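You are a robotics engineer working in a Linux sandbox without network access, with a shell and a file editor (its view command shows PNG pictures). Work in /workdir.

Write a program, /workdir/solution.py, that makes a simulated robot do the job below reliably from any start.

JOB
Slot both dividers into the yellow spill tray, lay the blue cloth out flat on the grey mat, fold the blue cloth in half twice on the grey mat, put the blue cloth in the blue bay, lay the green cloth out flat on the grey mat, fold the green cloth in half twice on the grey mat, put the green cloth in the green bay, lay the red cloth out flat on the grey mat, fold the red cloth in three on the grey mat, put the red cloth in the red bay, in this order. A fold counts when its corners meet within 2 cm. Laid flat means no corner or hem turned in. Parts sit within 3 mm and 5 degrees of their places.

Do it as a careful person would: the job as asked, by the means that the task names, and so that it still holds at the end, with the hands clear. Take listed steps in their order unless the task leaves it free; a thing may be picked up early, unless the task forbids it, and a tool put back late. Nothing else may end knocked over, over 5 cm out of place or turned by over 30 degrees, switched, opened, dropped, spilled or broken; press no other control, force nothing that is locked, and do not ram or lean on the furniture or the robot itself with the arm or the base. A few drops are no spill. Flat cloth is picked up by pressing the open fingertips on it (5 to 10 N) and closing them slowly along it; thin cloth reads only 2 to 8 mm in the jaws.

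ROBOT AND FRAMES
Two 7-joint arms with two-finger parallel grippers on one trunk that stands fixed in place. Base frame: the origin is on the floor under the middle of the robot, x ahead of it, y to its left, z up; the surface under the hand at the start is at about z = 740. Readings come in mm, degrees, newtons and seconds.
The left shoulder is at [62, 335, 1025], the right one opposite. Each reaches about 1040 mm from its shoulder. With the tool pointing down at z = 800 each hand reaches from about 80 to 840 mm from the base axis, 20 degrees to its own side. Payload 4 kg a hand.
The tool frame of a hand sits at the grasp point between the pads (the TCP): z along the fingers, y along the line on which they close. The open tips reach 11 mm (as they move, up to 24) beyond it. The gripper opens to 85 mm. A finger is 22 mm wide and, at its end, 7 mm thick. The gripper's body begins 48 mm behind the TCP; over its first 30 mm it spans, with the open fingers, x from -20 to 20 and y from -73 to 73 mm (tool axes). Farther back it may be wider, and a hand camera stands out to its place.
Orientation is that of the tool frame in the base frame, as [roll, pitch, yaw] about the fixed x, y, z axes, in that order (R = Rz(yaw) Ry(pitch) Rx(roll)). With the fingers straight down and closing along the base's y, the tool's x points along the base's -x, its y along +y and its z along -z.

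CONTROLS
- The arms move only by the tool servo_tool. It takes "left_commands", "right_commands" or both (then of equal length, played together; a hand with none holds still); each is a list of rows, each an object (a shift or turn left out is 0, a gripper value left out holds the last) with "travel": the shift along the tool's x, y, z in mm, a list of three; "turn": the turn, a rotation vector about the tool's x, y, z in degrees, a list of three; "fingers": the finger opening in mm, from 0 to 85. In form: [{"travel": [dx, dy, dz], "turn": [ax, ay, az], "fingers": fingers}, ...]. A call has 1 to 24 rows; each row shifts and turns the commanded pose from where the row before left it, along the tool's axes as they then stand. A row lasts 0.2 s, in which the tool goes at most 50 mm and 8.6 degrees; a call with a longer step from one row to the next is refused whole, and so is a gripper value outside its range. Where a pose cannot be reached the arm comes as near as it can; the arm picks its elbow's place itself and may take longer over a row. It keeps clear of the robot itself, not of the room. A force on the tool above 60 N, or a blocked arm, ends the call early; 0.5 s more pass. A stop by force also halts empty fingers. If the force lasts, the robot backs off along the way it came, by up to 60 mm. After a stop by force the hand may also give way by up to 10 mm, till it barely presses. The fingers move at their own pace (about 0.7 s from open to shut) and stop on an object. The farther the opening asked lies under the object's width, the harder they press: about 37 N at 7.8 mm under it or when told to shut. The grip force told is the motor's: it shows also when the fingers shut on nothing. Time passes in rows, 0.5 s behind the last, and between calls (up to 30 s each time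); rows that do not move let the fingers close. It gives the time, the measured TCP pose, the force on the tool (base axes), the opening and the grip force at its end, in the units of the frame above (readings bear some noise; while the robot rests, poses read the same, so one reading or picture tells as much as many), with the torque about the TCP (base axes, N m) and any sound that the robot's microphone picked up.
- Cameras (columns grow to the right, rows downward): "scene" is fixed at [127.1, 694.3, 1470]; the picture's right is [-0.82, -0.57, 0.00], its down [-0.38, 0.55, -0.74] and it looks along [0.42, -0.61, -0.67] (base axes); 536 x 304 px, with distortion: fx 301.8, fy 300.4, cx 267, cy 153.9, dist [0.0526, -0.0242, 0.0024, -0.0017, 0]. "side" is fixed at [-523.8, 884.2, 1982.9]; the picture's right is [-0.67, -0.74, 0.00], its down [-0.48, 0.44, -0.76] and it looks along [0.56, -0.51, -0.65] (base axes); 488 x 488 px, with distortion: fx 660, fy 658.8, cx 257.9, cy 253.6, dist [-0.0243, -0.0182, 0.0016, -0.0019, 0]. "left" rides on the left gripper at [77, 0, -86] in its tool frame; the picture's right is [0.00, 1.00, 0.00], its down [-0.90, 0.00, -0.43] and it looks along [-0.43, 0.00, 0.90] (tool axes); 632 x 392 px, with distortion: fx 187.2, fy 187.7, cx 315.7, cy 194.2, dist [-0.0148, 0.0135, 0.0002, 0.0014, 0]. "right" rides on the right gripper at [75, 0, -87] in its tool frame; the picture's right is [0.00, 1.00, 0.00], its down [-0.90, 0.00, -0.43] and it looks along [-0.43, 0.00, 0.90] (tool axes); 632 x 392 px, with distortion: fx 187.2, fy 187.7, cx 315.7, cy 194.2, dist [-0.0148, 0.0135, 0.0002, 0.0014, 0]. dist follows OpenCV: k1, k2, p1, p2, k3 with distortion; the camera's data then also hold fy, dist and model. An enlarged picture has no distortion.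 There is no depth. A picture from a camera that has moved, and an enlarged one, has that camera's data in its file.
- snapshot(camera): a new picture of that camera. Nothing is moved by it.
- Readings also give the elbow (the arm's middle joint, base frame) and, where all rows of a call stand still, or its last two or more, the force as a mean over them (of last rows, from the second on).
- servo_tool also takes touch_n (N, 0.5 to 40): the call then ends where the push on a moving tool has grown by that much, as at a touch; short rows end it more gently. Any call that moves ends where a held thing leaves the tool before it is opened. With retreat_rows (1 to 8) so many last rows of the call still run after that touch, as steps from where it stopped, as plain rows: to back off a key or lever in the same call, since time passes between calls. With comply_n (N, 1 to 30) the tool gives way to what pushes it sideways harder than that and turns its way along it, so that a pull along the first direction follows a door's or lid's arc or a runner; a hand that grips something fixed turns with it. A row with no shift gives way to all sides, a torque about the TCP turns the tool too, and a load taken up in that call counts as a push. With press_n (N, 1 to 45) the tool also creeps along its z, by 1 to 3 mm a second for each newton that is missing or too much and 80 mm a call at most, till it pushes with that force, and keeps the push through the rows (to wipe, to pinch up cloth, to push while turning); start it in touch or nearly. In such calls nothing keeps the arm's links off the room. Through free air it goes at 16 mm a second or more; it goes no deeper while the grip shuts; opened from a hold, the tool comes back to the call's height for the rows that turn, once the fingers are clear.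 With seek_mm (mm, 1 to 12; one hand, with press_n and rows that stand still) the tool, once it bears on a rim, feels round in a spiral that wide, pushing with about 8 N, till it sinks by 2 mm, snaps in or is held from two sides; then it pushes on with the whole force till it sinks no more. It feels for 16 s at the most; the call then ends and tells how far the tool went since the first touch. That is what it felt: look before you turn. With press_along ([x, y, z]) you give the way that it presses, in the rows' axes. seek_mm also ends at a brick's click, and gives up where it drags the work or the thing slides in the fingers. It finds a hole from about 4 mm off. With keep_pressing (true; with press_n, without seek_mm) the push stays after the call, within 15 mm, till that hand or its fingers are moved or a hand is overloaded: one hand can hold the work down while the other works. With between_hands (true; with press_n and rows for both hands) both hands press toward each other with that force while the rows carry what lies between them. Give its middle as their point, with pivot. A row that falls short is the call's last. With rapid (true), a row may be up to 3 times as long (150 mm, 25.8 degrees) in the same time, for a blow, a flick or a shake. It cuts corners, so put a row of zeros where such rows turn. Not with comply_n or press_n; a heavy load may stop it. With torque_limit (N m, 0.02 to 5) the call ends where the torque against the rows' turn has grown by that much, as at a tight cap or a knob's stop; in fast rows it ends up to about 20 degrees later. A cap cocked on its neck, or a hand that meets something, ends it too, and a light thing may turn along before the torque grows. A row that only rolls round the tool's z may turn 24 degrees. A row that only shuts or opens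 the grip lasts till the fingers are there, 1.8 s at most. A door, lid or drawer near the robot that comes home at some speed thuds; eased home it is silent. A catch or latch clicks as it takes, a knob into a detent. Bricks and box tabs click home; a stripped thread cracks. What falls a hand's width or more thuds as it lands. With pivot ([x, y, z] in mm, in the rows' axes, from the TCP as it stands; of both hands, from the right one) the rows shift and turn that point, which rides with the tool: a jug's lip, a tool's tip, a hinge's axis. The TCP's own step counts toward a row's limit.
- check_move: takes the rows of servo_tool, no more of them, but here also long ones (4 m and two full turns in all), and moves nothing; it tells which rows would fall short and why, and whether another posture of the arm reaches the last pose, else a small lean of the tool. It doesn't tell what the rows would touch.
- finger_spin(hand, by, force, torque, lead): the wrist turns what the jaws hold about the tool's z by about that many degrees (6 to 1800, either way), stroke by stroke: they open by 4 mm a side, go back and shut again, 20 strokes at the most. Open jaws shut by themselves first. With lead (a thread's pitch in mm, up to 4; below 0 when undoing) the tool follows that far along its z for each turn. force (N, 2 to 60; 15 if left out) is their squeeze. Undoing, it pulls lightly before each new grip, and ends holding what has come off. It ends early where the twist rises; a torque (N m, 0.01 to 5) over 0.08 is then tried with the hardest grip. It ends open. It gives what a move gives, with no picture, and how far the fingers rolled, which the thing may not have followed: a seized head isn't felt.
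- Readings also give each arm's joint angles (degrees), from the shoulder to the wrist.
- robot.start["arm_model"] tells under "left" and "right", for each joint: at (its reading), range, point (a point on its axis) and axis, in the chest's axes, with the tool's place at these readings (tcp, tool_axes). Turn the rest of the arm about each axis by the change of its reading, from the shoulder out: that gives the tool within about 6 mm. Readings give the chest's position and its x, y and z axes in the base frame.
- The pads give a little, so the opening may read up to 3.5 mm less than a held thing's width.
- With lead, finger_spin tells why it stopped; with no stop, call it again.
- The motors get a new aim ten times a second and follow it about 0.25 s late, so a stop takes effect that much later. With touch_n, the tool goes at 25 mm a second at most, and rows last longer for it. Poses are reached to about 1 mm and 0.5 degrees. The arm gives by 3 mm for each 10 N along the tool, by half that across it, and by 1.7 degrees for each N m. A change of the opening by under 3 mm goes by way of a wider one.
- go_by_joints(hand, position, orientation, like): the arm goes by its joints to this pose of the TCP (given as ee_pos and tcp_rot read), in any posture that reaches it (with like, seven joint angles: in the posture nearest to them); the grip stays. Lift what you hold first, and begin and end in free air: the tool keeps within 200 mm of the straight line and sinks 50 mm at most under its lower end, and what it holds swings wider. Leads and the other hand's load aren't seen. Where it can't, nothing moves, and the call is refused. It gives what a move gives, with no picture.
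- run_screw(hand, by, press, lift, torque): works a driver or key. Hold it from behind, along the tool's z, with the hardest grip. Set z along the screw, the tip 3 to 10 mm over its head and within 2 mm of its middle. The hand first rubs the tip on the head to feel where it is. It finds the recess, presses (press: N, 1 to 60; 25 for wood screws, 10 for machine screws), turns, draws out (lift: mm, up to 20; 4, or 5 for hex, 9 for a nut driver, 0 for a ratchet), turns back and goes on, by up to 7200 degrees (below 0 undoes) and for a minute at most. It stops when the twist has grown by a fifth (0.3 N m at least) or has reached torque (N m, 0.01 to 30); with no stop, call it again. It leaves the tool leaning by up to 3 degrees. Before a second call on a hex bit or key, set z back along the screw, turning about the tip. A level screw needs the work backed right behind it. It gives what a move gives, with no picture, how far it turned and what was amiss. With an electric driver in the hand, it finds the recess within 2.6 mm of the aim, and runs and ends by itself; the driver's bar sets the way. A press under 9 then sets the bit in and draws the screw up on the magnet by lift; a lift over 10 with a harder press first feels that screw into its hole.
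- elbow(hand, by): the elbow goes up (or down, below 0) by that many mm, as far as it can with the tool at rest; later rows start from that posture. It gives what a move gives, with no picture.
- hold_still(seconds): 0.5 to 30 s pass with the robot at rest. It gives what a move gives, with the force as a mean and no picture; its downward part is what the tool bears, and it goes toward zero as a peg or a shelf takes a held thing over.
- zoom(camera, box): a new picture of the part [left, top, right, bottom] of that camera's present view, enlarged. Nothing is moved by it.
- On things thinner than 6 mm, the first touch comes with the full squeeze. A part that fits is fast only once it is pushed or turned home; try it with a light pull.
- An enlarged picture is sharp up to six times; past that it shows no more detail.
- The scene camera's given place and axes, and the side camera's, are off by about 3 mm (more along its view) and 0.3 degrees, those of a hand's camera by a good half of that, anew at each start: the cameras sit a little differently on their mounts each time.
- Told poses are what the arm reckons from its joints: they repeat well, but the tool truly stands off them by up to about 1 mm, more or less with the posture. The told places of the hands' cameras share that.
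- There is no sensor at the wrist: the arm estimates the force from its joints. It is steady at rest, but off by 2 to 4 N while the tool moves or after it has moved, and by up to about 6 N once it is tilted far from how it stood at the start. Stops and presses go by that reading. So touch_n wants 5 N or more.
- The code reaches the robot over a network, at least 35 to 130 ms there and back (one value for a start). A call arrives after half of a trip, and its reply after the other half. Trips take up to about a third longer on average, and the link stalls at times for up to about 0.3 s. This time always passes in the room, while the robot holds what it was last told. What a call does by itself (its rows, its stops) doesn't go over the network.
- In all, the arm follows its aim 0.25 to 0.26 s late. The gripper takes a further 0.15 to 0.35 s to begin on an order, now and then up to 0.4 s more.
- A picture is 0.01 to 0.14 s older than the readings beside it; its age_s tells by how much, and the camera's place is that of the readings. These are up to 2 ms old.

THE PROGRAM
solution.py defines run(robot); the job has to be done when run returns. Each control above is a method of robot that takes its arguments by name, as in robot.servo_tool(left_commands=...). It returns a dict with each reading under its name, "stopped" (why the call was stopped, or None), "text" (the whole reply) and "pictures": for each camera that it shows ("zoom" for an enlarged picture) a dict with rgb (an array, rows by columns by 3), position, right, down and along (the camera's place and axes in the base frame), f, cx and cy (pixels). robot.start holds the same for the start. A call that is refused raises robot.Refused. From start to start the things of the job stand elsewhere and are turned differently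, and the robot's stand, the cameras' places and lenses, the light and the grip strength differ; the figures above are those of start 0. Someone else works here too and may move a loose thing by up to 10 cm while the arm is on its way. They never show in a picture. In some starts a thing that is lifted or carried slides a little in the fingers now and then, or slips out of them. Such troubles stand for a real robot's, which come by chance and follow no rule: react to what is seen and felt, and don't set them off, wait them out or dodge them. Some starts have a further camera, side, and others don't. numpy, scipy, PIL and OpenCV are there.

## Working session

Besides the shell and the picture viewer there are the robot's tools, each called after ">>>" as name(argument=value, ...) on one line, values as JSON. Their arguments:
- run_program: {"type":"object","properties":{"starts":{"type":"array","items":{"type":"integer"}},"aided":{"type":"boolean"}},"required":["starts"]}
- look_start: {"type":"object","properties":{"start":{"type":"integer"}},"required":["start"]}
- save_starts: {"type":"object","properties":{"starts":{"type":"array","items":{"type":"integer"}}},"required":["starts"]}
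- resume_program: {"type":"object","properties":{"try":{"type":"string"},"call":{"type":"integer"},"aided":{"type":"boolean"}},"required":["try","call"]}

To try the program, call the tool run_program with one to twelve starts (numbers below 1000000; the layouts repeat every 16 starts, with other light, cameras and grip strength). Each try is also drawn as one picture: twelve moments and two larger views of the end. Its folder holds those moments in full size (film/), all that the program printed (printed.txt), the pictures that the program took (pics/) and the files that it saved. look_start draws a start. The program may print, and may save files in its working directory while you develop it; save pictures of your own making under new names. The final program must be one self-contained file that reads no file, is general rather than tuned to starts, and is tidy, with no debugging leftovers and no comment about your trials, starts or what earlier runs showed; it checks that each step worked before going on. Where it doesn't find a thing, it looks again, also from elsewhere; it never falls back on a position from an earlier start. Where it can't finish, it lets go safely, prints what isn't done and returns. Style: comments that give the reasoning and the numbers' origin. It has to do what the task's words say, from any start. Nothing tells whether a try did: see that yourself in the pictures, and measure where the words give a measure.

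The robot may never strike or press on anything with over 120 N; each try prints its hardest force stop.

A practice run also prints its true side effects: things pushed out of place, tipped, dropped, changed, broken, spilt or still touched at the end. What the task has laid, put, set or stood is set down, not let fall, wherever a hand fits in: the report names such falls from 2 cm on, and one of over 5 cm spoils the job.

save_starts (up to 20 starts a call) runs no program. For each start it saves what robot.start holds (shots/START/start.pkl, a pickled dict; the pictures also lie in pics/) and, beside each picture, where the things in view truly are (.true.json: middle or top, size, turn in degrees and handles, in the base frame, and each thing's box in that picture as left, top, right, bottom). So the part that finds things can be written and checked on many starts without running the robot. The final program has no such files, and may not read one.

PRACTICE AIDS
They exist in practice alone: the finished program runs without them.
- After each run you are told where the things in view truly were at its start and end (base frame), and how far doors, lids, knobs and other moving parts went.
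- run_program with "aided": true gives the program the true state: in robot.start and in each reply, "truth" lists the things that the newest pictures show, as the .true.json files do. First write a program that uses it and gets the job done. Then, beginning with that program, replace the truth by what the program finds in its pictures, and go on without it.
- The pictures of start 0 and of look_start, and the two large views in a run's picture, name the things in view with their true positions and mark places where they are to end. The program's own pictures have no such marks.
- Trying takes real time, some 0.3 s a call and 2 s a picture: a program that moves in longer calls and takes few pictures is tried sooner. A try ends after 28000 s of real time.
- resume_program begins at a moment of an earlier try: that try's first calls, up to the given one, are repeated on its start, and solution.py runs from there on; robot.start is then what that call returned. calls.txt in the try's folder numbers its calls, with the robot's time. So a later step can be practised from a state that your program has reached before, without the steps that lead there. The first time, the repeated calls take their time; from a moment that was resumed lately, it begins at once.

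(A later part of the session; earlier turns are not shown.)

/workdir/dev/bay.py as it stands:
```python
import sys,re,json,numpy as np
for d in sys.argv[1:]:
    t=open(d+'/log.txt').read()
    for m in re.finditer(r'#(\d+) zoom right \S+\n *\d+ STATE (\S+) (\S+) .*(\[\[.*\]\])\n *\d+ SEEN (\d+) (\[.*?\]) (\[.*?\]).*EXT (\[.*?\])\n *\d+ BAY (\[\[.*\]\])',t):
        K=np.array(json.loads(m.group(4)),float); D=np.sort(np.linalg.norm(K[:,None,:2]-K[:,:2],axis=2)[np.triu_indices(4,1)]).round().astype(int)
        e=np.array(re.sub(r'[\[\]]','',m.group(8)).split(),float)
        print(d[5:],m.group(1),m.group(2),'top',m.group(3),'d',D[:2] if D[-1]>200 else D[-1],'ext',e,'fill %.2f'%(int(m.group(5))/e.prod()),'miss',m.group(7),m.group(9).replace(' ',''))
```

```bash
cd /workdir; python3 dev/ops.py runs/053* | grep -v NOPLAN | cut -c1-210; python3 dev/bay.py runs/053*
```

```text
== 053_start48 ['636.2']  begin red  > 0.27;
   lay232 R32L8 0.9,7.9@1,3:20,21 s317 r0.0,2.9 > 0.5 !left hand out of reach, approached as fa !left hand out of reach, approached as fa;
   lay205 R8L8 2.4,7.7@0,3:19,20 s214 r1.5,2.9 > 0.87 | 265 294 253 231 m 1 9 24 1 !right hand out of reach, approached as f;
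   lay212W R16L24 5.5,2.0@1,2:10,22 r3.3,1.5 > 0.97 z 0 16 12 1 | 256 286 257 299 m 3 25 3 4 !left hand out of reach, approached as fa !right hand out of reach, approached as f;
   lay268W L8R8 2.4,2.0@3,2:16,11 r0.0,1.5 > 0.94 z 11 3 8 16 | 298 249 286 256 m 1 21 1 7 !right hand out of reach, approached as f;
   smooth20 L1 >;
   smooth7 L1 > 0.95 z 11 1 7 16 | 297 247 291 260 m 0 22 2 5 !left hand out of reach, approached as fa;
   lay256W L8R8 1.5,2.9@0,1:15,6 r0.0,0.0 > 0.98 z 3 13 6 1 | 300 254 287 257 m 5 2 19 1 !right hand out of reach, approached as f !right hand out of reach, approached as f;
   lay269W L8R16 2.4,2.0@3,2:18,14 r1.5,1.5 > 0.98 z 5 2 9 13 | 296 254 297 258 m 1 21 3 1 !right hand out of reach, approached as f !right hand out of reach, approached as f;
   smooth21 L1 > 0.86 | 256 303 259 226 m 12 16 6 1;
   lay183 R2L2 2.4,2.0@2,1:19,39 s181 r1.5,1.1 > 0.95 z 1 19 10 0 | 297 254 284 256 m 6 7 24 1 !right hand out of reach, approached as f;
   lay272W L2R2 2.4,2.4@3,2:13,13 r1.5,1.5 > 0.98 z 10 6 9 14 | 295 253 295 257 m 1 17 3 1 !left hand out of reach, approached as fa;
   smooth17 L1 > 0.97 z 10 1 8 14 | 293 250 299 258 m 0 18 0 2;
   lay269W R8L8 2.0,2.0@2,3:18,14 r2.0,0.0 > 0.94 z 1 17 3 1 | 237 297 253 285 m 1 22 4 4 !right hand out of reach, approached as f;
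   lay255W L8R8 2.4,2.4@3,2:13,25 r1.5,1.5 > 0.97 z 10 5 3 13 | 296 255 293 255 m 1 18 4 1;
   smooth18 L1 > 0.97 z 11 2 6 13 | 295 252 297 257 m 0 18 2 1 !left hand out of reach, approached as fa;
   lay266W R8L8 2.0,5.5@2,3:21,15 r1.5,1.5 > 0.9 | 292 227 295 231 m 2 0 21 3 !left hand out of reach, approached as fa;
   lay271W L8R8 4.0,2.0@3,2:22,16 r2.4,1.1 > 0.85 !right hand out of reach, approached as f !TROUBLE time;
== 053_start49 ['641.4']  begin blue  > 0.48;
   lay232 R16L2 2.3,2.3@2,3:20,19 s219 r2.0,1.6 > 0.97 z 3 1 11 12 | 257 254 253 256 m 1 0 2 2 !left hand out of reach, approached as fa;
   foldA R0L0 2.3,2.3 > 0.51 z 7 4 1 1 d 2 3 254 256 | e 262 133 !right hand out of reach, approached as f;
   foldC R24L3 2.0,3.2 > 0.26 z 3 12 18 1 d 11 3d 19 | e 126 133;
   single L0 2.9@3:29 > 0.51;
   lay177 L2R2 1.6,2.9@1,2:14,28 s176 r0.0,0.0 > 0.94 z 5 1 1 12 | 263 255 229 258 m 4 9 12 3;
   lay228W L2R8 2.3,2.3@1,0:22,13 r1.6,1.6 > 1.0 z 10 12 5 1 | 255 255 258 258 m 4 0 3 1;
   foldA R0L0 2.3,2.3 > 0.5 z 14 14 2 11 d 3 6 253 256 | e 262 131 !left hand out of reach, approached as fa !right hand out of reach, approached as f;
   foldC R24L3 miss > 0.49 z 2 14 2 7 d 9 11 231 240 | e 260 130;
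   foldC R5L24 2.9,3.2 > 0.26 z 11 12 1 21 d 10 11 18 144 | e 138 139 !right hand out of reach, approached as f !right hand out of reach, approached as f;
   single L0 2.3@1:26 > 0.47;
   lay176 L2R2 2.3,2.0@3,0:16,30 s171 r1.3,0.0 > 0.92 z 3 1 5 16 | 259 212 251 268 m 13 1 4 4;
   lay221W L2R8 1.6,1.6@3,2:14,12 r0.0,0.0 > 0.96 z 7 11 1 1 | 254 249 252 260 m 6 6 4 4;
   foldA R0L0 2.3,2.3 > 0.5 z 3 1 5 4 d 1 7 251 251 | e 259 131 !left hand out of reach, approached as fa !right hand out of reach, approached as f;
   foldC R5L16 6.8,2.3 > 0.26 z 2 18 12 1 d 26 3d 31 | e 135 135 !right hand out of reach, approached as f !right hand out of reach, approached as f;
   single L0 6.5@0:32 > 0.47;
   lay327 L0R0 2.3,3.6@3,1:19,21 s267 > 0.48 !right hand out of reach, approached as f !right hand out of reach, approached as f;
   lay182T R0L0 5.6,2.3@2,3:27,32 s187 r0.0,2.0 > 0.96 z 14 16 1 2 | 252 258 255 254 m 5 15 5 10;
   smooth15 L1 > !left hand out of reach, approached as fa;
   smooth9 L1 > 0.96 z 14 14 0 1 | 255 259 252 249 m 6 6 6 11;
   lay229W L16R8 miss@1,2:8,17 > 0.97 z 13 13 0 1 | 257 256 248 255 m 4 15 6 10;
   lay223W L2R8 7.9,2.3@3,0:6,8 r1.3,1.6 > 0.97 z 9 1 7 10 | 255 254 248 257 m 5 11 2 5 !right hand out of reach, approached as f;
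   smooth10 L1 > 0.98 z 8 1 7 10 | 255 253 251 259 m 4 10 2 5 !right hand out of reach, approached as f !right hand out of reach, approached as f !TROUBLE time;
== 053_start50 ['629.4']  begin red  > 0.25;
   lay232 L2R2 2.8,2.8@3,1:19,17 s272 r2.0,2.0 > 0.45 !right hand out of reach, approached as f;
   lay263 L2R2 2.0,5.9@3,1:30,15 s363 r2.0,1.7 > 0.54 !left hand out of reach, approached as fa !left hand out of reach, approached as fa !left hand out of reach, approached as fa !left hand out of reach, appro
   lay236 L2R2 2.5,8.1@3,2:24,5 s243 r2.0,0.0 > 0.89 | 231 281 250 297 m 6 3 11 7 !left hand out of reach, approached as fa !right hand out of reach, approached as f;
   lay266W L2R16 8.1,2.0@3,2:7,11 r0.0,2.0 > 0.92 z 14 1 1 3 | 288 246 268 259 m 6 8 10 3 !left hand out of reach, approached as fa !right hand out of reach, approached as f;
   lay228W R8L2 2.5,6.7@3,0:17,11 r1.7,0.0 > 0.98 z 1 2 9 13 | 293 250 294 256 m 2 1 5 1 !left hand out of reach, approached as fa !left hand out of reach, approached as fa !left hand out of reach, approached a
   foldA R0L8 3.9,5.3 > 0.67 z 5 4 12 1 d 97 99 254 257 | e 202 261 !right hand out of reach, approached as f;
   foldC L3R3 2.8,2.8 > 0.35 z 9 4 6 16 d 84 88 245 258 | e 105 262 !left hand out of reach, approached as fa;
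   stow L16R4 10.4,7.3 > 0.32 z 19 6 8 26 d 80 87 249 253 | e 99 252 !left hand out of reach, approached as fa !left hand out of reach, approached as fa; begin blue  > 0.26;
   lay232 R2L24 3.1,2.5@2,3:21,19 s232 r0.0,1.7 > 0.97 z 2 16 4 14 | 251 257 255 249 m 3 4 2 3;
   foldA R0L0 6.7,3.1 > 0.51 z 10 12 2 1 d 3 5 251 253 | e 260 132 !left hand out of reach, approached as fa !right hand out of reach, approached as f;
   foldC R5L16 9.2,5.3 > 0.26 z 3 1 8 1 d 20 3d 20 | e 131 137 !right hand out of reach, approached as f !right hand out of reach, approached as f;
   single L0 8.1@3:30 > 0.56;
   lay181 L2R24 4.5,3.9@1,2:33,13 s187 r0.0,2.5 > 0.96 z 1 10 1 11 | 256 246 250 261 m 7 3 4 3 !right hand out of reach, approached as f;
   smooth7 L1 > 0.96 z 1 10 1 11 | 256 245 249 261 m 5 2 4 3 !TROUBLE time;
== 053_start52 ['522.4']  begin red  > 0.23;
   lay144 L8R8 7.9,2.2@3,0:23,68 s184 r8.6,1.4 > 0.61 !right hand out of reach, approached as f;
   lay203 R2L2 2.2,2.9@2,3:15,26 s201 r2.5,2.9 > 0.76 !left hand out of reach, approached as fa;
   lay161 R32L8 2.2,2.5@1,0:18,70 s157 r1.4,1.4 > 0.7;
   lay189T R16L0 2.9,2.5@1,2:25,13 s200 r0.0,1.4 > 0.88 | 224 288 266 277 m 5 15 14 6 !right hand out of reach, approached as f;
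   lay236W R24L24 1.4,2.2@1,2:9,7 r0.0,0.0 > 0.94 z 1 6 1 23 | 235 301 259 286 m 5 1 5 16 !left hand out of reach, approached as fa;
   lay271W R8L2 1.4,2.5@1,0:17,15 r0.0,1.4 > 0.96 z 13 2 13 1 | 298 255 293 253 m 6 2 6 12 !right hand out of reach, approached as f !right hand out of reach, approached as f;
   smooth11 L1 > 0.97 z 13 2 13 1 | 296 255 297 253 m 5 2 7 2;
   foldA R0L8 2.9,2.2 > 0.67 z 16 2 4 4 d 100 102 244 253 | e 201 259;
   foldC R32L3 4.0,2.2 > 0.36 z 16 15 10 4 d 58 79 236 247 | e 102 265 !right hand out of reach, approached as f !right hand out of reach, approached as f !left hand out of reach, approached as fa !right hand o
   stow L4R9 6.1,4.3 > 0.32 z 17 17 17 6 d 50 85 236 247 | e 113 254 !left hand out of reach, approached as fa !left hand out of reach, approached as fa;
== 053_start55 ['621.9']  begin red  > 0.24;
   lay232 L2R8 2.2,3.3@3,1:20,17 s248 r1.5,9.2 > 0.39;
   lay356 R0L0 5.9,3.3@1,3:39,14 s284 > 0.31;
   lay356 R0L0 3.3,3.3@1,3:51,17 s273 > 0.33;
   lay173 R8L2 2.2,3.0@0,3:10,14 s177 r1.9,2.2 > 0.4 !right hand out of reach, approached as f !left hand out of reach, approached as fa;
   lay356 R0L0 2.2,6.3@1,3:17,27 s305 > 0.44;
   lay187 L8R2 2.2,8.1@2,1:23,2 s191 r1.5,2.2 > 0.85 !right hand out of reach, approached as f;
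   lay228 R8L8 2.2,2.2@2,3:14,15 s242 r1.5,2.2 > 0.84;
   lay232T L0R0 2.2,1.9@0,1:26,10 s233 r1.9,0.0 > 0.71 !left hand out of reach, approached as fa !left hand out of reach, approached as fa !right hand out of reach, approached as f;
   lay259W R8L8 2.2,2.2@2,3:16,29 r2.2,2.2 > 0.78;
   lay240 L2R2 8.1,2.2@0,1:10,14 s239 r3.0,2.2 > 0.72 !left hand out of reach, approached as fa !right hand out of reach, approached as f !right hand out of reach, approached as f !right hand out of reach, appr
   lay265W L8R8 3.0,2.2@3,2:31,46 r3.0,0.0 > 0.77 !left hand out of reach, approached as fa !left hand out of reach, approached as fa !TROUBLE time;
== 053_start57 ['457.4']  begin red  > 0.24;
   lay232 L16R24 2.1,3.7@3,1:18,19 s249 r2.1,1.6 > 0.42;
   lay174 R2L2 2.3,2.3@0,3:18,28 s169 r2.1,1.6 > 0.84 !left hand out of reach, approached as fa;
   lay252 R2L2 2.3,2.1@2,3:20,12 s254 r1.6,0.0 > 0.95 z 12 1 14 4 | 292 246 296 260 m 8 26 5 3 !left hand out of reach, approached as fa;
   smooth8 L8 >;
   smooth26 L1 > 0.2 !left hand out of reach, approached as fa;
   lay356 R0L8 miss@2,3:49,231 > 0.43 !left hand out of reach, approached as fa !left hand out of reach, approached as fa !left hand out of reach, approached as fa !TROUBLE red cloth is not to be seen;
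== 053_start58 ['598.4']  begin blue  > 0.44;
   lay232 R16L8 1.6,2.4@2,3:16,20 s228 r0.0,1.9 > 0.95 z 1 2 2 15 | 259 254 244 256 m 3 9 12 2;
   lay225W L2R2 2.4,3.6@0,3:16,13 r1.6,0.0 > 0.98 z 13 1 9 3 | 259 249 254 258 m 3 2 3 7;
   foldA R0L0 4.3,2.4 > 0.49 z 15 2 1 7 d 7 10 249 251 | e 262 131 !left hand out of reach, approached as fa !right hand out of reach, approached as f !right hand out of reach, approached as f;
   foldC R24L3 4.3,5.2 > 0.26 z 7 1 19 13 d 14 3d 19 | e 130 136 !right hand out of reach, approached as f;
   single L0 2.9@3:27 > 0.43;
   lay327 R0L0 2.9,1.9@2,0:27,15 s295 > 0.45;
   lay201T R0L0 2.4,2.4@1,0:26,23 s204 r0.0,2.9 > 0.75 !right hand out of reach, approached as f;
   lay208 R16L8 2.4,2.4@2,3:11,9 s215 r0.0,2.4 > 0.97 z 11 3 11 19 | 255 258 250 256 m 1 3 14 0 !left hand out of reach, approached as fa;
   smooth13 L1 > 0.98 z 11 3 11 10 | 255 258 251 256 m 1 3 1 0;
   foldA R0L0 2.9,2.4 > 0.5 z 2 1 13 18 d 5 12 243 244 | e 263 130 !right hand out of reach, approached as f;
   foldC R24L3 1.9,2.9 > 0.26 z 1 18 13 4 d 5 8 13 154 | e 139 129;
   single L0 2.4@3:33 > 0.41;
   lay327 R0L0 4.3,1.9@2,0:23,18 s304 > 0.46;
   lay189 L16R24 2.4,1.9@1,0:2,34 s208 r1.6,0.0 > 0.89 | 236 255 252 237 m 4 0 15 12 !left hand out of reach, approached as fa !right hand out of reach, approached as f !left hand out of reach, approached as fa
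   lay204W L2R2 2.4,2.4@1,0:17,32 r1.6,1.6 > 0.96 z 11 10 25 15 | 252 250 258 255 m 3 2 0 2 !right hand out of reach, approached as f;
   foldA R0L0 2.4,2.4 > 0.49 z 29 14 1 3 d 4 8 248 250 | e 265 131 !right hand out of reach, approached as f;
   foldC R24L3 4.0,3.1 > 0.24 z 5 5 1 18 d 11 3d 19 | e 123 132;
   stow R3 4.3 > 0.25 z 7 11 5 19 d 24 3d 28 | e 128 135 !right hand out of reach, approached as f;
== 053_start59 ['632.2']  begin blue  > 0.31;
   single L0 2.3@3:21 > 0.69;
   lay232 L2R2 2.3,2.3@1,0:20,22 s220 r1.7,1.7 > 0.99 z 11 11 7 9 | 255 252 255 249 m 0 14 2 1;
   smooth14 L1 > 1.0 z 11 11 7 8 | 254 251 255 249 m 1 2 2 0;
   foldA R0L0 2.1,2.1 > 0.49 z 17 13 1 1 d 2 4 255 255 | e 260 127 !left hand out of reach, approached as fa;
   foldC R5L16 8.4,4.4 > 0.25 z 5 4 1 16 d 16 3d 21 | e 127 131 !right hand out of reach, approached as f !right hand out of reach, approached as f;
   stow R3 6.7 > 0.25 z 8 6 4 20 d 16 3d 20 | e 127 128 !right hand out of reach, approached as f; begin green  > 0.26;
   single L0 4.4@3:23 > 0.37 !left hand out of reach, approached as fa;
   lay327 R8L0 4.4,4.4@3,1:16,54 s209 > 0.53;
   lay232 L16R2 2.7,2.1@3,2:31,19 s152 r2.7,1.7 > 0.65 !left hand out of reach, approached as fa;
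   lay220 L2R2 2.3,2.3@1,2:18,19 s217 r1.7,1.7 > 0.98 z 1 1 11 1 | 250 254 250 253 m 12 0 4 3 !right hand out of reach, approached as f !right hand out of reach, approached as f;
   smooth11 L1 > 0.98 z 1 1 11 1 | 248 253 250 255 m 3 1 4 3;
   foldA R0L0 2.7,2.7 > 0.49 z 6 5 18 7 d 5 8 246 248 | e 260 130 !right hand out of reach, approached as f;
   foldC R5L16 6.1,8.4 > 0.25 z 1 1 6 19 d 17 3d 24 | e 131 130 !right hand out of reach, approached as f !right hand out of reach, approached as f !left hand out of reach, approached as fa;
   stow R3 6.7 > 0.24 z 4 5 11 22 d 13 3d 22 | e 127 128; begin red  > 0.25;
   lay232 L16R8 2.3,2.3@3,1:22,18 s335 r2.3,1.3 > 0.51 !left hand out of reach, approached as fa !right hand out of reach, approached as f;
   lay190 L2R2 1.7,2.1@2,1:19,31 s195 r0.0,1.7 > 0.98 z 5 1 1 0 | 253 286 254 290 m 5 1 11 2;
   lay259W L2R2 2.3,1.7@2,3:21,19 r2.1,0.8 > 0.97 z 1 22 10 13 | 292 245 291 256 m 12 2 6 5 !right hand out of reach, approached as f;
   lay259W R2L8 5.2,1.7@3,2:12,17 r2.1,0.0 > 0.95 z 6 1 1 1 | 240 290 246 297 m 7 2 14 7 !left hand out of reach, approached as fa !right hand out of reach, approached as f !right hand out of reach, approached 
   single L0 4.0@2:29 > 0.59;
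   lay218WT R8L8 3.6,2.3@1,0:17,28 r0.0,0.0 > 0.84 !TROUBLE time;
== 053_start64 ['619.0']  begin blue  > 0.36;
   lay232 R16L8 2.1,2.4@2,3:22,20 s214 r1.5,1.5 > 0.98 z 1 6 11 12 | 253 254 255 255 m 6 3 2 2 !left hand out of reach, approached as fa;
   foldA R0L0 2.4,3.3 > 0.51 z 3 12 1 1 d 4 6 249 253 | e 262 131;
   foldC R24L3 3.9,3.6 > 0.27 z 3 4 11 1 d 13 3d 15 | e 129 133 !right hand out of reach, approached as f;
   stow R3 4.5 > 0.23 z 6 9 16 4 d 14 3d 17 | e 125 132 !right hand out of reach, approached as f;
   fetch  >;
   single R8 3.3@2:31 > 0.36;
   lay235 R8L2 2.4,3.9@3,1:106,10 s256 r1.5,1.5 > 0.32 !right hand out of reach, approached as f !right hand out of reach, approached as f;
   lay327 R0L0 8.1,2.4@0,1:36,12 s235 > 0.67 !right hand out of reach, approached as f !left hand out of reach, approached as fa;
   lay205 R2L2 2.7,2.7@1,2:16,27 s210 r1.2,1.5 > 0.96 z 12 8 12 1 | 251 258 253 250 m 2 4 6 8 !left hand out of reach, approached as fa;
   smooth8 L1 > 0.97 z 12 8 12 1 | 251 258 253 250 m 2 3 5 4;
   foldA R0L0 2.7,6.0 > 0.5 z 1 10 15 8 d 6 7 247 253 | e 261 130;
   foldC R24L3 4.5,6.9 > 0.25 z 17 8 7 5 d 7 3d 12 | e 129 129;
   stow R3 miss > 0.24 z 17 8 7 5 d 10 3d 14 | e 132 132;
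   stow R3 8.7 > 0.24 z 22 14 10 7 d 14 3d 18 | e 134 131; begin green  > 0.26;
   single L0 5.7@3:20 > 0.5;
   lay158 L8R8 miss@0,1:21,23 > 0.5;
   lay143T L24R8 6.9,4.5@0,2:26,31 s245 r0.0,2.1 > 0.66 !left hand out of reach, approached as fa;
   lay221 R2L2 2.7,2.4@0,1:19,19 s218 r1.5,1.5 > 0.96 z 7 13 5 14 | 256 249 252 257 m 1 21 1 2 !right hand out of reach, approached as f !left hand out of reach, approached as fa;
   smooth20 L1 > 0.97 z 7 13 5 15 | 256 247 251 257 m 1 1 1 2;
   foldA R0L0 4.8,5.7 > 0.31 z 5 24 4 1 d 23 98 156 161 | e 213 137;
== 053_start66 ['612.9']  begin blue  > 0.26;
   lay232 R8L24 2.3,2.0@2,3:22,19 s223 r0.0,1.7 > 0.98 z 2 12 2 14 | 254 253 256 258 m 7 3 1 6;
   foldA R0L0 2.0,3.3 > 0.5 z 8 15 4 1 d 2 3 252 253 | e 262 131 !left hand out of reach, approached as fa !right hand out of reach, approached as f;
   foldC R5L16 7.6,5.9 > 0.26 z 4 7 15 1 d 8 3d 16 | e 129 135 !right hand out of reach, approached as f !right hand out of reach, approached as f;
   stow R9 4.0 > 0.23 z 6 10 20 4 d 11 3d 17 | e 123 128; begin green  > 0.26;
   single L0 2.6@3:17 > 0.47 !left hand out of reach, approached as fa;
   lay223 L2R2 2.3,2.0@1,3:22,48 s260 r1.7,0.0 > 0.75;
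   lay207 L2R2 2.3,1.7@1,2:20,22 s222 r2.0,0.0 > 0.94 z 1 2 2 1 | 257 251 236 255 m 12 1 2 5 !right hand out of reach, approached as f !right hand out of reach, approached as f;
   lay220W R2L2 2.3,9.9@2,1:21,19 r1.7,0.0 > 0.95 z 13 11 12 17 | 252 248 255 251 m 1 3 18 2;
   smooth17 L1 > 0.95 z 13 11 12 15 | 253 246 255 252 m 2 3 2 3;
   foldA R0L0 2.0,2.3 > 0.5 z 1 1 21 16 d 4 7 245 249 | e 261 131;
   foldC R5L16 2.6,3.3 > 0.26 z 1 23 9 7 d 9 3d 24 | e 131 136 !right hand out of reach, approached as f !right hand out of reach, approached as f;
   single L0 2.6@0:28 > 0.76;
   lay197 R2L2 2.0,8.2@2,3:20,25 s196 r1.7,1.7 > 0.95 z 11 1 6 19 | 249 256 259 256 m 1 30 2 9;
   smooth29 L1 > !left hand out of reach, approached as fa;
   smooth9 L1 > 0.94 z 10 1 5 18 | 247 254 258 253 m 1 29 2 12 !left hand out of reach, approached as fa;
   lay222W R2L2 2.0,2.0@3,0:3,17 r1.7,1.7 > 0.98 z 5 7 7 1 | 255 253 255 253 m 12 1 6 2;
   smooth11 L1 > 0.98 z 5 1 7 1 | 255 254 255 252 m 6 1 6 2;
   foldA R0L0 2.0,2.3 > 0.5 z 1 12 13 2 d 4 10 247 250 | e 262 129 !right hand out of reach, approached as f !right hand out of reach, approached as f;
   foldC R5L16 3.6,4.0 > 0.25 z 12 4 6 12 d 13 3d 13 | e 131 133 !right hand out of reach, approached as f !right hand out of reach, approached as f;
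   stow R3 5.0 > 0.24 z 23 13 10 18 d 18 3d 20 | e 128 129;
== 053_start68 ['691.8']  begin blue  > 0.38;
   lay232 R16L2 2.9,2.5@2,3:23,19 s215 r6.1,1.4 > 0.89 | 244 231 254 243 m 17 1 2 1 !left hand out of reach, approached as fa !right hand out of reach, approached as f !right hand out of reach, approached as f;
   lay224W L2R2 2.2,2.5@0,3:17,17 r1.4,1.4 > 0.95 z 5 1 9 12 | 250 252 251 250 m 3 4 1 1 !left hand out of reach, approached as fa;
   foldA R0L0 2.2,2.2 > 0.49 z 7 3 1 20 d 4 5 252 253 | e 260 131 !right hand out of reach, approached as f;
   foldC R9L9 4.0,8.6 > 0.24 z 1 1 23 10 d 77 3d 78 | e 121 136 !right hand out of reach, approached as f !right hand out of reach, approached as f;
   single L0 8.6@1:25 > 0.39;
   lay179 R8L24 3.2,2.2@2,1:20,19 s175 r2.9,2.2 > 0.47;
   lay232 L8R8 8.3,6.8@3,0:4,19 s319 r2.2,0.0 > 0.42 !left hand out of reach, approached as fa;
   lay177 R2L2 miss@1,2:17,38 > 0.44 !right hand out of reach, approached as f;
   lay154T L0R24 2.5,2.5@1,0:7,50 s153 r2.2,2.2 > 0.8;
   lay165 L2R8 2.2,6.5@1,0:13,56 s164 r0.0,1.4 > 0.19 !left hand out of reach, approached as fa;
   single R0 miss@2:97 > 0.21 !right hand out of reach, approached as f !left hand out of reach, approached as fa !right hand out of reach, approached as f !right hand out of reach, approached as f !right hand 
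   lay234 L32R2 miss@2,1:85,75 > 0.19 !left hand out of reach, approached as fa !left hand out of reach, approached as fa !left hand out of reach, approached as fa !left hand out of reach, approached as fa !lef
   single L24 miss@2:93 > 0.19 !left hand out of reach, approached as fa !left hand out of reach, approached as fa !left hand out of reach, approached as fa !left hand out of reach, approached as fa;
   single L0 miss@2:134 > 0.24 !(left hand): force on tool passed its li !UNREACHED;
   single L0 miss@1:63 > 0.26 !UNREACHED !left hand out of reach, approached as fa !left hand out of reach, approached as fa;
   single L0 miss@1:41 > 0.34 !(left hand): arm was blocked; commanded  !UNREACHED;
   single L0 miss@1:22 > 0.38 !UNREACHED !left hand out of reach, approached as fa !left hand out of reach, approached as fa !left hand out of reach, approached as fa !TROUBLE blue cloth is not to be seen;
== 053_start73 ['650.9']  begin blue  > 0.41;
   lay232 R16L8 2.0,2.5@2,3:20,19 s217 r0.3,1.7 > 0.96 z 1 2 5 15 | 256 253 250 245 m 1 3 2 1;
   lay223W L2R8 2.5,2.5@2,1:23,16 r0.0,0.0 > 0.6 !(right hand): arm was blocked; commanded !left hand out of reach, approached as fa;
   lay233T R0L0 2.8,2.5@2,0:16,26 s335 r0.0,0.0 > 0.28 !right hand out of reach, approached as f;
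   lay232 R2L24 2.5,2.5@2,0:1,17 s214 r1.7,0.0 > 0.31 !right hand out of reach, approached as f !right hand out of reach, approached as f;
   lay327 L0R0 2.5,2.5@0,2:20,12 s358 > 0.3 !right hand out of reach, approached as f;
   lay327 L0R0 2.5,2.5@0,2:20,72 s360 > 0.28;
   single L0 5.9@0:26 > 0.27;
   single L0 2.5@0:27 > 0.33;
   lay327 L0R0 3.1,1.7@0,2:17,19 s361 > 0.39;
   single L0 2.5@2:20 > 0.25 !left hand out of reach, approached as fa;
   lay232 R2L32 2.5,2.0@2,0:19,12 s242 r1.7,0.0 > 0.33 !(right hand): arm was blocked; commanded;
   lay239 L8R8 2.5,2.8@2,0:16,29 s342 r0.0,2.8 > 0.24 !left hand out of reach, approached as fa !left hand out of reach, approached as fa !left hand out of reach, approached as fa;
   single L0 10.1@1:16 > 0.37;
   lay144 R2L32 3.1,3.6@1,0:27,42 s149 r0.0,0.0 > 0.38;
   lay327 L0R8 3.1,3.9@2,3:71,59 s301 > 0.27;
   lay327 L8R8 3.9,2.0@3,2:68,23 s360 > 0.27 !left hand out of reach, approached as fa;
   lay232 L2R16 2.8,2.8@3,2:15,17 s182 r2.0,0.0 > 0.43 !left hand out of reach, approached as fa !right hand out of reach, approached as f !right hand out of reach, approached as f;
   lay327 R8L0 2.5,2.8@3,2:21,68 s362 > 0.31 !right hand out of reach, approached as f !left hand out of reach, approached as fa;
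   single L0 7.3@1:61 > 0.27 !TROUBLE time;
053_start50 223 0.32 top 770.0 d [80 87] ext [ 99. 252.] fill 0.88 miss [1. 1. 1. 2.] [[-129,-46],[-125,41],[128,33],[120,-47]]
053_start52 254 0.32 top 764.0 d [50 85] ext [113. 254.] fill 0.79 miss [1. 3. 0. 1.] [[-126,29],[-117,-20],[117,-51],[124,34]]
053_start58 276 0.25 top 772.0 d 24 ext [128. 135.] fill 0.86 miss [13.  2.  2.  4.] [[46,62],[58,52],[58,60],[35,53]]
053_start59 86 0.25 top 767.0 d 16 ext [127. 128.] fill 0.91 miss [2. 2. 1. 1.] [[52,56],[50,53],[52,51],[46,41]]
053_start59 206 0.24 top 774.0 d 13 ext [127. 128.] fill 0.89 miss [3. 1. 2. 3.] [[55,58],[57,54],[54,59],[44,51]]
053_start64 68 0.23 top 774.0 d 14 ext [125. 132.] fill 0.84 miss [7. 1. 1. 3.] [[44,66],[31,68],[32,65],[44,64]]
053_start64 72 0.23 top 774.0 d 14 ext [122. 131.] fill 0.83 miss [8. 1. 1. 4.] [[44,66],[31,68],[32,65],[44,64]]
053_start64 193 0.24 top 777.0 d 14 ext [134. 131.] fill 0.80 miss [2. 2. 4. 5.] [[59,41],[54,54],[57,50],[53,49]]
053_start66 68 0.23 top 777.0 d 11 ext [123. 128.] fill 0.88 miss [4. 1. 5. 1.] [[61,57],[63,59],[64,53],[59,49]]
053_start66 284 0.24 top 778.0 d 18 ext [128. 129.] fill 0.88 miss [ 4.  4.  5. 12.] [[57,54],[44,66],[54,59],[43,52]]
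```

```bash
cd /workdir; grep -c '!!' runs/053*/log.txt; grep -h '!!' runs/053*/log.txt | sed 's/.*!! //' | sed 's/[0-9.]\+/N/g' | cut -c1-150 | sort | uniq -c | sort -rn | head -20
```

```text
runs/053_start48/log.txt:33
runs/053_start49/log.txt:22
runs/053_start50/log.txt:37
runs/053_start52/log.txt:26
runs/053_start55/log.txt:45
runs/053_start57/log.txt:23
runs/053_start58/log.txt:21
runs/053_start59/log.txt:24
runs/053_start64/log.txt:24
runs/053_start66/log.txt:19
runs/053_start68/log.txt:61
runs/053_start73/log.txt:46
    132 right hand out of reach, approached as far as the arm can: row N
    107 left hand out of reach, approached as far as the arm can: row N
     38 stopped in row N (left hand): the force on the tool changed by as much as was asked; the commanded pose now lies on the row's line, as far along as th
     37 stopped in row N (right hand): the force on the tool changed by as much as was asked; the commanded pose now lies on the row's line, as far along as t
     22 stopped in row N (left hand): the held thing left the tool; the commanded pose is now the measured one
      9 left hand out of reach, approached as far as the arm can: row N (row N: the arm would meet the robot's body; short by N mm and N degrees)
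      7 stopped in row N (right hand): the held thing left the tool; the commanded pose is now the measured one
      7 right hand out of reach, approached as far as the arm can: row N (row N: the arm would meet the other arm; short by N mm and N degrees)
      7 TROUBLE time
      6 UNREACHED
      3 left hand out of reach, approached as far as the arm can: row N (row N: joint N at its end (N is at the shoulder); short by N mm and N degrees)
      2 stopped in row N (right hand): the arm was blocked; the commanded pose is now the measured one
      1 stopped in row N (left hand): the force on the tool passed its limit at N N (the readings are from after the stop); the commanded pose is now the meas
      1 stopped in row N (left hand): the arm was blocked; the commanded pose is now the measured one
      1 TROUBLE the red cloth is not to be seen
      1 TROUBLE the blue cloth is not to be seen
```

```bash
cd /workdir; grep -v '   K\|corner in' runs/053_start57/log.txt | awk '/OP smooth8/{f=1} f' | cut -c1-250 | head -40; echo; grep -v 'corner in' runs/053_start68/log.txt | awk '/OP lay165/{f=1} f' | cut -c1-250 | head -48
```

```text
 816 OP smooth8
 816 PLAN [('left', 8)] [8]
 822 #142 t=291.3  L p=[316.7 234.5 836.2] F=[ 0.8 -2.  -0.5] gap=0.0 q=[  42   20   18  132    1   32 -117] R p=[ 420.6 -268.9  960.1] F=[-0.2 -0.5 -0.2] gap=0.0 q=[ 19  13  12 108  -3  59  -7] 
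 825 #143 t=292.4  L p=[315.4 234.3 768. ] F=[ 1.4 -1.2  1.2] gap=0.0 q=[  38   32   14  135   -3   18 -114] 
 835 #144 t=294.7 {'press_n': 7.0} L p=[315.5 234.2 767.8] F=[1.3 0.6 4.9] gap=0.0 q=[  38   32   14  135   -3   18 -114] 
 845 #145 t=297.1 {'press_n': 7.0} L p=[301.8 234.1 767. ] F=[ 4.3 -0.1  7.8] gap=32.4 q=[  40   32   15  138   -4   15 -115] 
 845 GAPS [32.4]
 849 #146 t=298.1  L p=[300.4 234.8 824.3] F=[ 1.4  0.2 -3.2] gap=31.5 q=[  45   22   20  135   -1   29 -116] 
 849 OP smooth26
 849 PLAN [('left', 1)] [1]
 856 #147 t=302.5  L p=[349.7  -6.8 835.7] F=[ 0.9 -0.7 -0.5] gap=0.0 q=[ 32  36 -25 103  20  45 -22] R p=[ 420.7 -268.8  959.9] F=[-0.3 -1.2 -0.2] gap=0.0 q=[ 19  13  11 108  -3  58  -6] 
 858 #148 t=303.8 {'hand': 'left', 'by': 31.390416161091707} L p=[349.7  -6.8 835.7] F=[ 1.4 -0.2 -0.6] gap=0.0 q=[ 39  34 -14 104  10  43 -13] !! left hand out of reach, approached as far as the arm can: row 1
 861 #149 t=304.9  L p=[349.9  -6.2 766.8] F=[ 0.5  0.3 -0.5] gap=0.0 q=[ 41  42 -11 106  13  33 -15] 
 870 #150 t=307.1 {'press_n': 7.0} L p=[350.4  -6.7 766.4] F=[-0.3  0.8  6.6] gap=0.0 q=[ 41  42 -11 106  13  33 -15] 
 890 #151 t=311.4 {'press_n': 7.0} L p=[330.3 -26.8 761.4] F=[2.7 1.  5.8] gap=62.1 q=[ 46  43 -10 106  12  32 -19] 
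 890 GAPS [62.1]
 896 #152 t=312.4  L p=[329.4 -27.1 818.6] F=[ 1.3 -1.  -1.7] gap=61.2 q=[ 44  36 -12 104  10  40 -17] 
 906 #153 t=314.4  L p=[ 385.1   98.3 1052.3] F=[ 1.3 -0.4 -1. ] gap=61.2 q=[ 33  13  -3  90   1  77 -36] R p=[ 420.1 -268.9  959.8] F=[ 0.3 -0.6 -1.3] gap=0.0 q=[ 18  13  11 109  -4  58  -6] 
 907 #154 zoom left smooth26
 915 #155 t=316.1  L p=[ 294.8  115.3 1051. ] F=[ 0.6 -1.3 -1.4] gap=61.2 q=[ 37   2  -6 104   0  74 -43] R p=[ 420.3 -268.9  959.7] F=[ 0.3 -0.2 -0.5] gap=0.0 q=[ 19  13  11 108  -3  58  -6] 
 916 #156 zoom left smooth26
 917 STATE 0.2 1041.0 edges [159. 191. 176. 146.] diag 32 294 [[280, 83, 822], [278, 93, 1013], [272, 109, 838], [199, 200, 751]]
 917 SEEN 43241 [243. 364. 246. 248.] [ 59.   0. 155.  15.] [[27, 274], [27, 31], [389, -2], [267, 211]] EXT [249. 308.]
 917 OP lay153T
 917 PLAN None None
 917 OP lay232T
 917 PLAN None None
 917 OP lay232T
 918 PLAN None None
 918 OP lay356
 918 PLAN [('right', 0), ('left', 8)] [0, 8]
 941 #157 t=321.3  L p=[ 40.5  30.1 837.1] F=[ 2.3 -0.8 -0.8] gap=41.6 q=[ 68  26 -25 125   7  37 -55] R p=[284.  156.1 836.4] F=[-0.6 -0.4 -0.9] gap=41.6 q=[ 54  44 -19  84  16  54  24] 
 944 #158 t=322.4 {'hand': 'left', 'by': 27.049142470039897} L p=[ 40.6  30.2 837. ] F=[ 0.5 -0.5 -0.5] gap=41.6 q=[ 73  25 -19 125   3  37 -51] !! left hand out of reach, approached as far as the arm can: row 1
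 948 #159 t=323.4  L p=[ 41.4  31.5 768.7] F=[ 1.4  0.2 -0.6] gap=41.6 q=[ 76  35 -15 128   6  23 -53] R p=[283.5 156.9 766.2] F=[-0.7 -0.6 -0.6] gap=41.6 q=[ 56  50 -17  86  18  46  22] 
 957 #160 t=325.7 {'press_n': 7.0} L p=[ 41.3  31.7 763.5] F=[ 1.4 -0.8  5.9] gap=42.1 q=[ 77  36 -14 129   7  22 -53] R p=[284.5 157.  763.5] F=[-1.  -2.6  6.8] gap=42.1 q=[ 56  51 -16  87  18  45  22] 
 963 #161 t=327.3 {'press_n': 7.0} L p=[ 40.8  31.2 765. ] F=[-0.2 -0.4  6.8] gap=0.0 q=[ 77  35 -14 129   7  22 -53] R p=[282.  157.8 765.7] F=[-2.3 -1.7  6.8] gap=0.0 q=[ 56  50 -17  87  18  45  22] 
 963 GAPS [0.0, 0.0]
 971 #162 t=329.5 {'press_n': 7.0} L p=[ 40.8  31.2 764.9] F=[-0.3 -0.5  7.2] gap=0.0 q=[ 77  35 -14 129   7  22 -53] R p=[282.  157.8 765.7] F=[-2.4 -1.7  6.9] gap=0.0 q=[ 56  50 -17  87  18  45  22] 
 976 #163 t=330.9 {'press_n': 7.0} L p=[ 41.3  32.  764. ] F=[ 1.2 -2.3  4.3] gap=36.1 q=[ 77  36 -14 129   7  22 -53] R p=[282.4 157.7 763.5] F=[-2.4 -0.3  3.8] gap=36.3 q=[ 56  51 -17  87  18  45  22] 
 976 GAPS [36.3, 36.1]

1174 OP lay165
1174 PLAN [('left', 2), ('right', 8)] [13, 15]
1179 #150 t=324.6  L p=[303.5  52.7 835.1] F=[-0.1  0.1  0.3] gap=38.2 q=[ 53  27   4 117  -1  38 -30] R p=[472.8  59.9 835.2] F=[-0.2 -1.7  0.7] gap=38.2 q=[ 35  50 -10  69   2  66 -38] 
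1179    K [[515, 29, 752], [293, 45, 742], [283, 266, 743], [507, 258, 758]]
1184 #151 t=325.7  L p=[303.4  51.7 766.5] F=[ 0.5 -0.4 -1.2] gap=38.2 q=[ 53  36   4 120  -1  24 -30] R p=[472.3  60.4 767. ] F=[-0.9 -2.   0.3] gap=38.2 q=[ 34  56 -11  72   3  58 -37] 
1184    K [[514, 29, 752], [293, 45, 742], [283, 266, 743], [507, 258, 758]]
1192 #152 t=327.9 {'press_n': 7.0} L p=[303.6  51.1 765.1] F=[-0.6  0.6  6.9] gap=38.5 q=[ 53  36   4 120  -1  24 -30] R p=[472.5  61.2 766.5] F=[-0.1 -4.4  6.1] gap=38.5 q=[ 35  56 -11  72   3  58 -38] 
1192    K [[514, 29, 753], [293, 45, 742], [283, 266, 743], [507, 258, 758]]
1204 #153 t=330.0 {'press_n': 7.0} L p=[305.6  52.2 767. ] F=[2.1 3.5 7.3] gap=2.2 q=[ 53  36   4 120  -1  24 -31] R p=[472.7  62.1 767.9] F=[-3.  -2.4  8.8] gap=6.5 q=[ 34  56 -11  72   2  58 -37] 
1204    K [[498, 36, 760], [301, 54, 742], [292, 274, 744], [522, 257, 749]]
1204 GAPS [2.2, 6.5]
1204 PINCH [2.2, 6.5] [13, 56] [1, 0]
1227 #154 t=333.8  L p=[ 188.7  226.7 1043.6] F=[ 1.3 -2.9 -0.2] gap=1.4 q=[ 56 -22   9 123   5  77  42] R p=[ 188.1   56.5 1042.2] F=[-0.1  0.2 -1.7] gap=3.6 q=[  93    9   26   99   -5   65 -156] 
1227    K [[192, 18, 1045], [189, 232, 1019], [183, 235, 790], [179, 3, 810]]
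1232 #155 t=335.1 {'touch_n': 6} L p=[ 189.1  230.3 1044.5] F=[ 2.3 -2.1 -1.4] gap=1.4 q=[ 56 -22  10 123   5  77  42] R p=[ 188.5   54.6 1043.2] F=[0.1 0.7 1.4] gap=3.6 q=[  93    8   26  100   -5   65 -155] !! stopped in row 3 (left hand): the forc
1232    K [[191, 17, 1047], [189, 235, 1019], [192, 232, 789], [231, 24, 813]]
1232 STRETCH 164 276 [3, 2]
1248 #156 t=337.8  L p=[470.3 226.6 769.3] F=[-0.5 -3.8  7.4] gap=1.4 q=[ 27  39  18 113 -21  30  96] R p=[470.9  53.6 770.9] F=[-4.4 -0.1  3.1] gap=4.0 q=[  50   49   17   89  -28   41 -109] 
1248    K [[474, 18, 774], [470, 232, 744], [244, 230, 742], [273, 19, 749]]
1257 #157 t=340.0  L p=[470.2 226.6 770.8] F=[ 2.5 -0.6  4.6] gap=25.9 q=[ 27  39  18 112 -21  30  96] R p=[470.3  53.8 771.3] F=[-0.9 -1.7  1.7] gap=25.6 q=[  50   49   17   89  -28   41 -109] 
1257    K [[490, 24, 775], [467, 230, 752], [244, 230, 742], [273, 19, 749]]
1263 #158 t=341.4  L p=[492.9 225.6 767.9] F=[-1.6  0.   0.8] gap=25.9 q=[ 26  41  17 109 -21  31  96] R p=[493.5  56.5 769.9] F=[-1.4  0.6 -0.1] gap=25.9 q=[  49   50   18   86  -28   42 -109] 
1263    K [[504, 12, 757], [485, 238, 746], [244, 230, 742], [273, 19, 749]]
1269 #159 t=342.7  L p=[493.6 226.4 768.2] F=[0.3 0.1 0.9] gap=0.0 q=[ 25  41  17 110 -21  30  96] R p=[493.3  56.5 769.9] F=[-0.9 -0.5  0.2] gap=1.4 q=[  49   50   18   86  -28   42 -109] 
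1269    K [[504, 3, 750], [494, 238, 746], [244, 230, 742], [273, 19, 749]]
1269 REGRIP [0.0, 1.4]
1275 #160 t=343.8  L p=[498.1 224.1 771. ] F=[-0.9 -0.4  2.3] gap=0.0 q=[ 19  48  12  91 -13  56  89] R p=[498.8  57.4 771.2] F=[-1.7 -1.4  1.1] gap=1.4 q=[  38   57    7   68  -22   63 -112] 
1275    K [[505, 3, 748], [497, 236, 752], [246, 232, 742], [273, 19, 749]]
1275 ENDGAP [0.0, 1.4]
1280 #161 t=345.0  L p=[497.9 224.6 770.3] F=[-1.6 -0.2  2.1] gap=14.0 q=[ 18  48  12  92 -13  55  89] R p=[498.7  57.3 771.2] F=[-1.1 -2.5  0.3] gap=13.7 q=[  38   57    7   68  -23   63 -112] 
1280    K [[504, 2, 746], [503, 236, 750], [249, 235, 742], [273, 19, 748]]
1284 #162 t=345.9  L p=[504.4 224.3 797.7] F=[ 0.8  0.4 -0.6] gap=14.0 q=[ 18  46  12  90 -12  59  88] R p=[504.7  53.8 797.9] F=[-0.7 -2.5 -0.6] gap=13.7 q=[  37   56    8   67  -22   66 -113] 
1284    K [[504, 1, 745], [512, 236, 777], [267, 249, 742], [276, 23, 749]]
1289 #163 t=347.1  L p=[504.8 224.5 857.1] F=[ 1.5 -1.5  0.2] gap=40.0 q=[ 19  40  12  87 -10  67  87] R p=[505.4  53.7 858.9] F=[-0.7 -0.6 -0.3] gap=39.6 q=[  37   51    8   64  -21   73 -115] 
1289    K [[518, 4, 742], [525, 236, 835], [301, 280, 742], [282, 49, 758]]
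1309 #164 t=350.7  L p=[ 343.5  109.6 1052.3] F=[0.8 0.3 1.4] gap=40.0 q=[ 85  10  56  99  -8  76 -28] R p=[ 420.6 -270.2  960.9] F=[-0.9 -1.7  0. ] gap=39.6 q=[  5  14  -5 108   1  59 -10] 
1309    K [[338, 183, 803], [332, 136, 1037], [339, 217, 798], [348, 90, 751]]
1312 #165 t=351.6 {'hand': 'left', 'by': 22.66517357797352} L p=[ 343.8  109.7 1051.9] F=[1.1 0.3 1.2] gap=40.0 q=[ 84  10  56  98  -8  76 -27] !! left hand out of reach, approached as far as the arm can: row 1
1322 #166 t=354.8 {'hand': 'left'} L p=[ 343.7  110.8 1051.8] F=[ 2.1 -0.2 -0.6] gap=40.0 q=[ 38   8   0  97   0  75 -37] 
1323 #167 zoom left lay165
1332 #168 t=357.4  L p=[ 243.7  185.2 1050.7] F=[ 0.2 -0.2  1.9] gap=40.0 q=[ 37 -10  -1 114   0  75 -37] R p=[ 420.1 -269.8  959.7] F=[-0.8 -0.9  1.8] gap=39.6 q=[  5  14  -5 108   1  59 -11] 
1332    K [[185, 322, 832], [232, 211, 1035], [199, 264, 789], [337, 181, 747]]
1334 #169 zoom left lay165
1334 STATE 0.19 1035.0 edges [224. 236. 254. 170.] diag 74 308 [[185, 322, 832], [232, 211, 1035], [194, 262, 789], [337, 181, 747]]
1334 SEEN 9795 [212.  53. 152.  83.] [33.  2. 12.  3.] [[35, 277], [219, 171], [223, 224], [106, 321]] EXT [139. 166.]
1334 OP single
1334 PLAN [('right', 0)] [8]
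1349 #170 t=361.5  L p=[407.1 433.4 967.6] F=[ 0.3 -0.1  2.4] gap=40.0 q=[  8  13  30 109  -7  60  25] R p=[132.7 199.1 848.2] F=[0.1 1.  0.6] gap=41.8 q=[ 64  46 -32  83  27  59   0] !! right hand out of reach, approached as far as the arm can: row 
```

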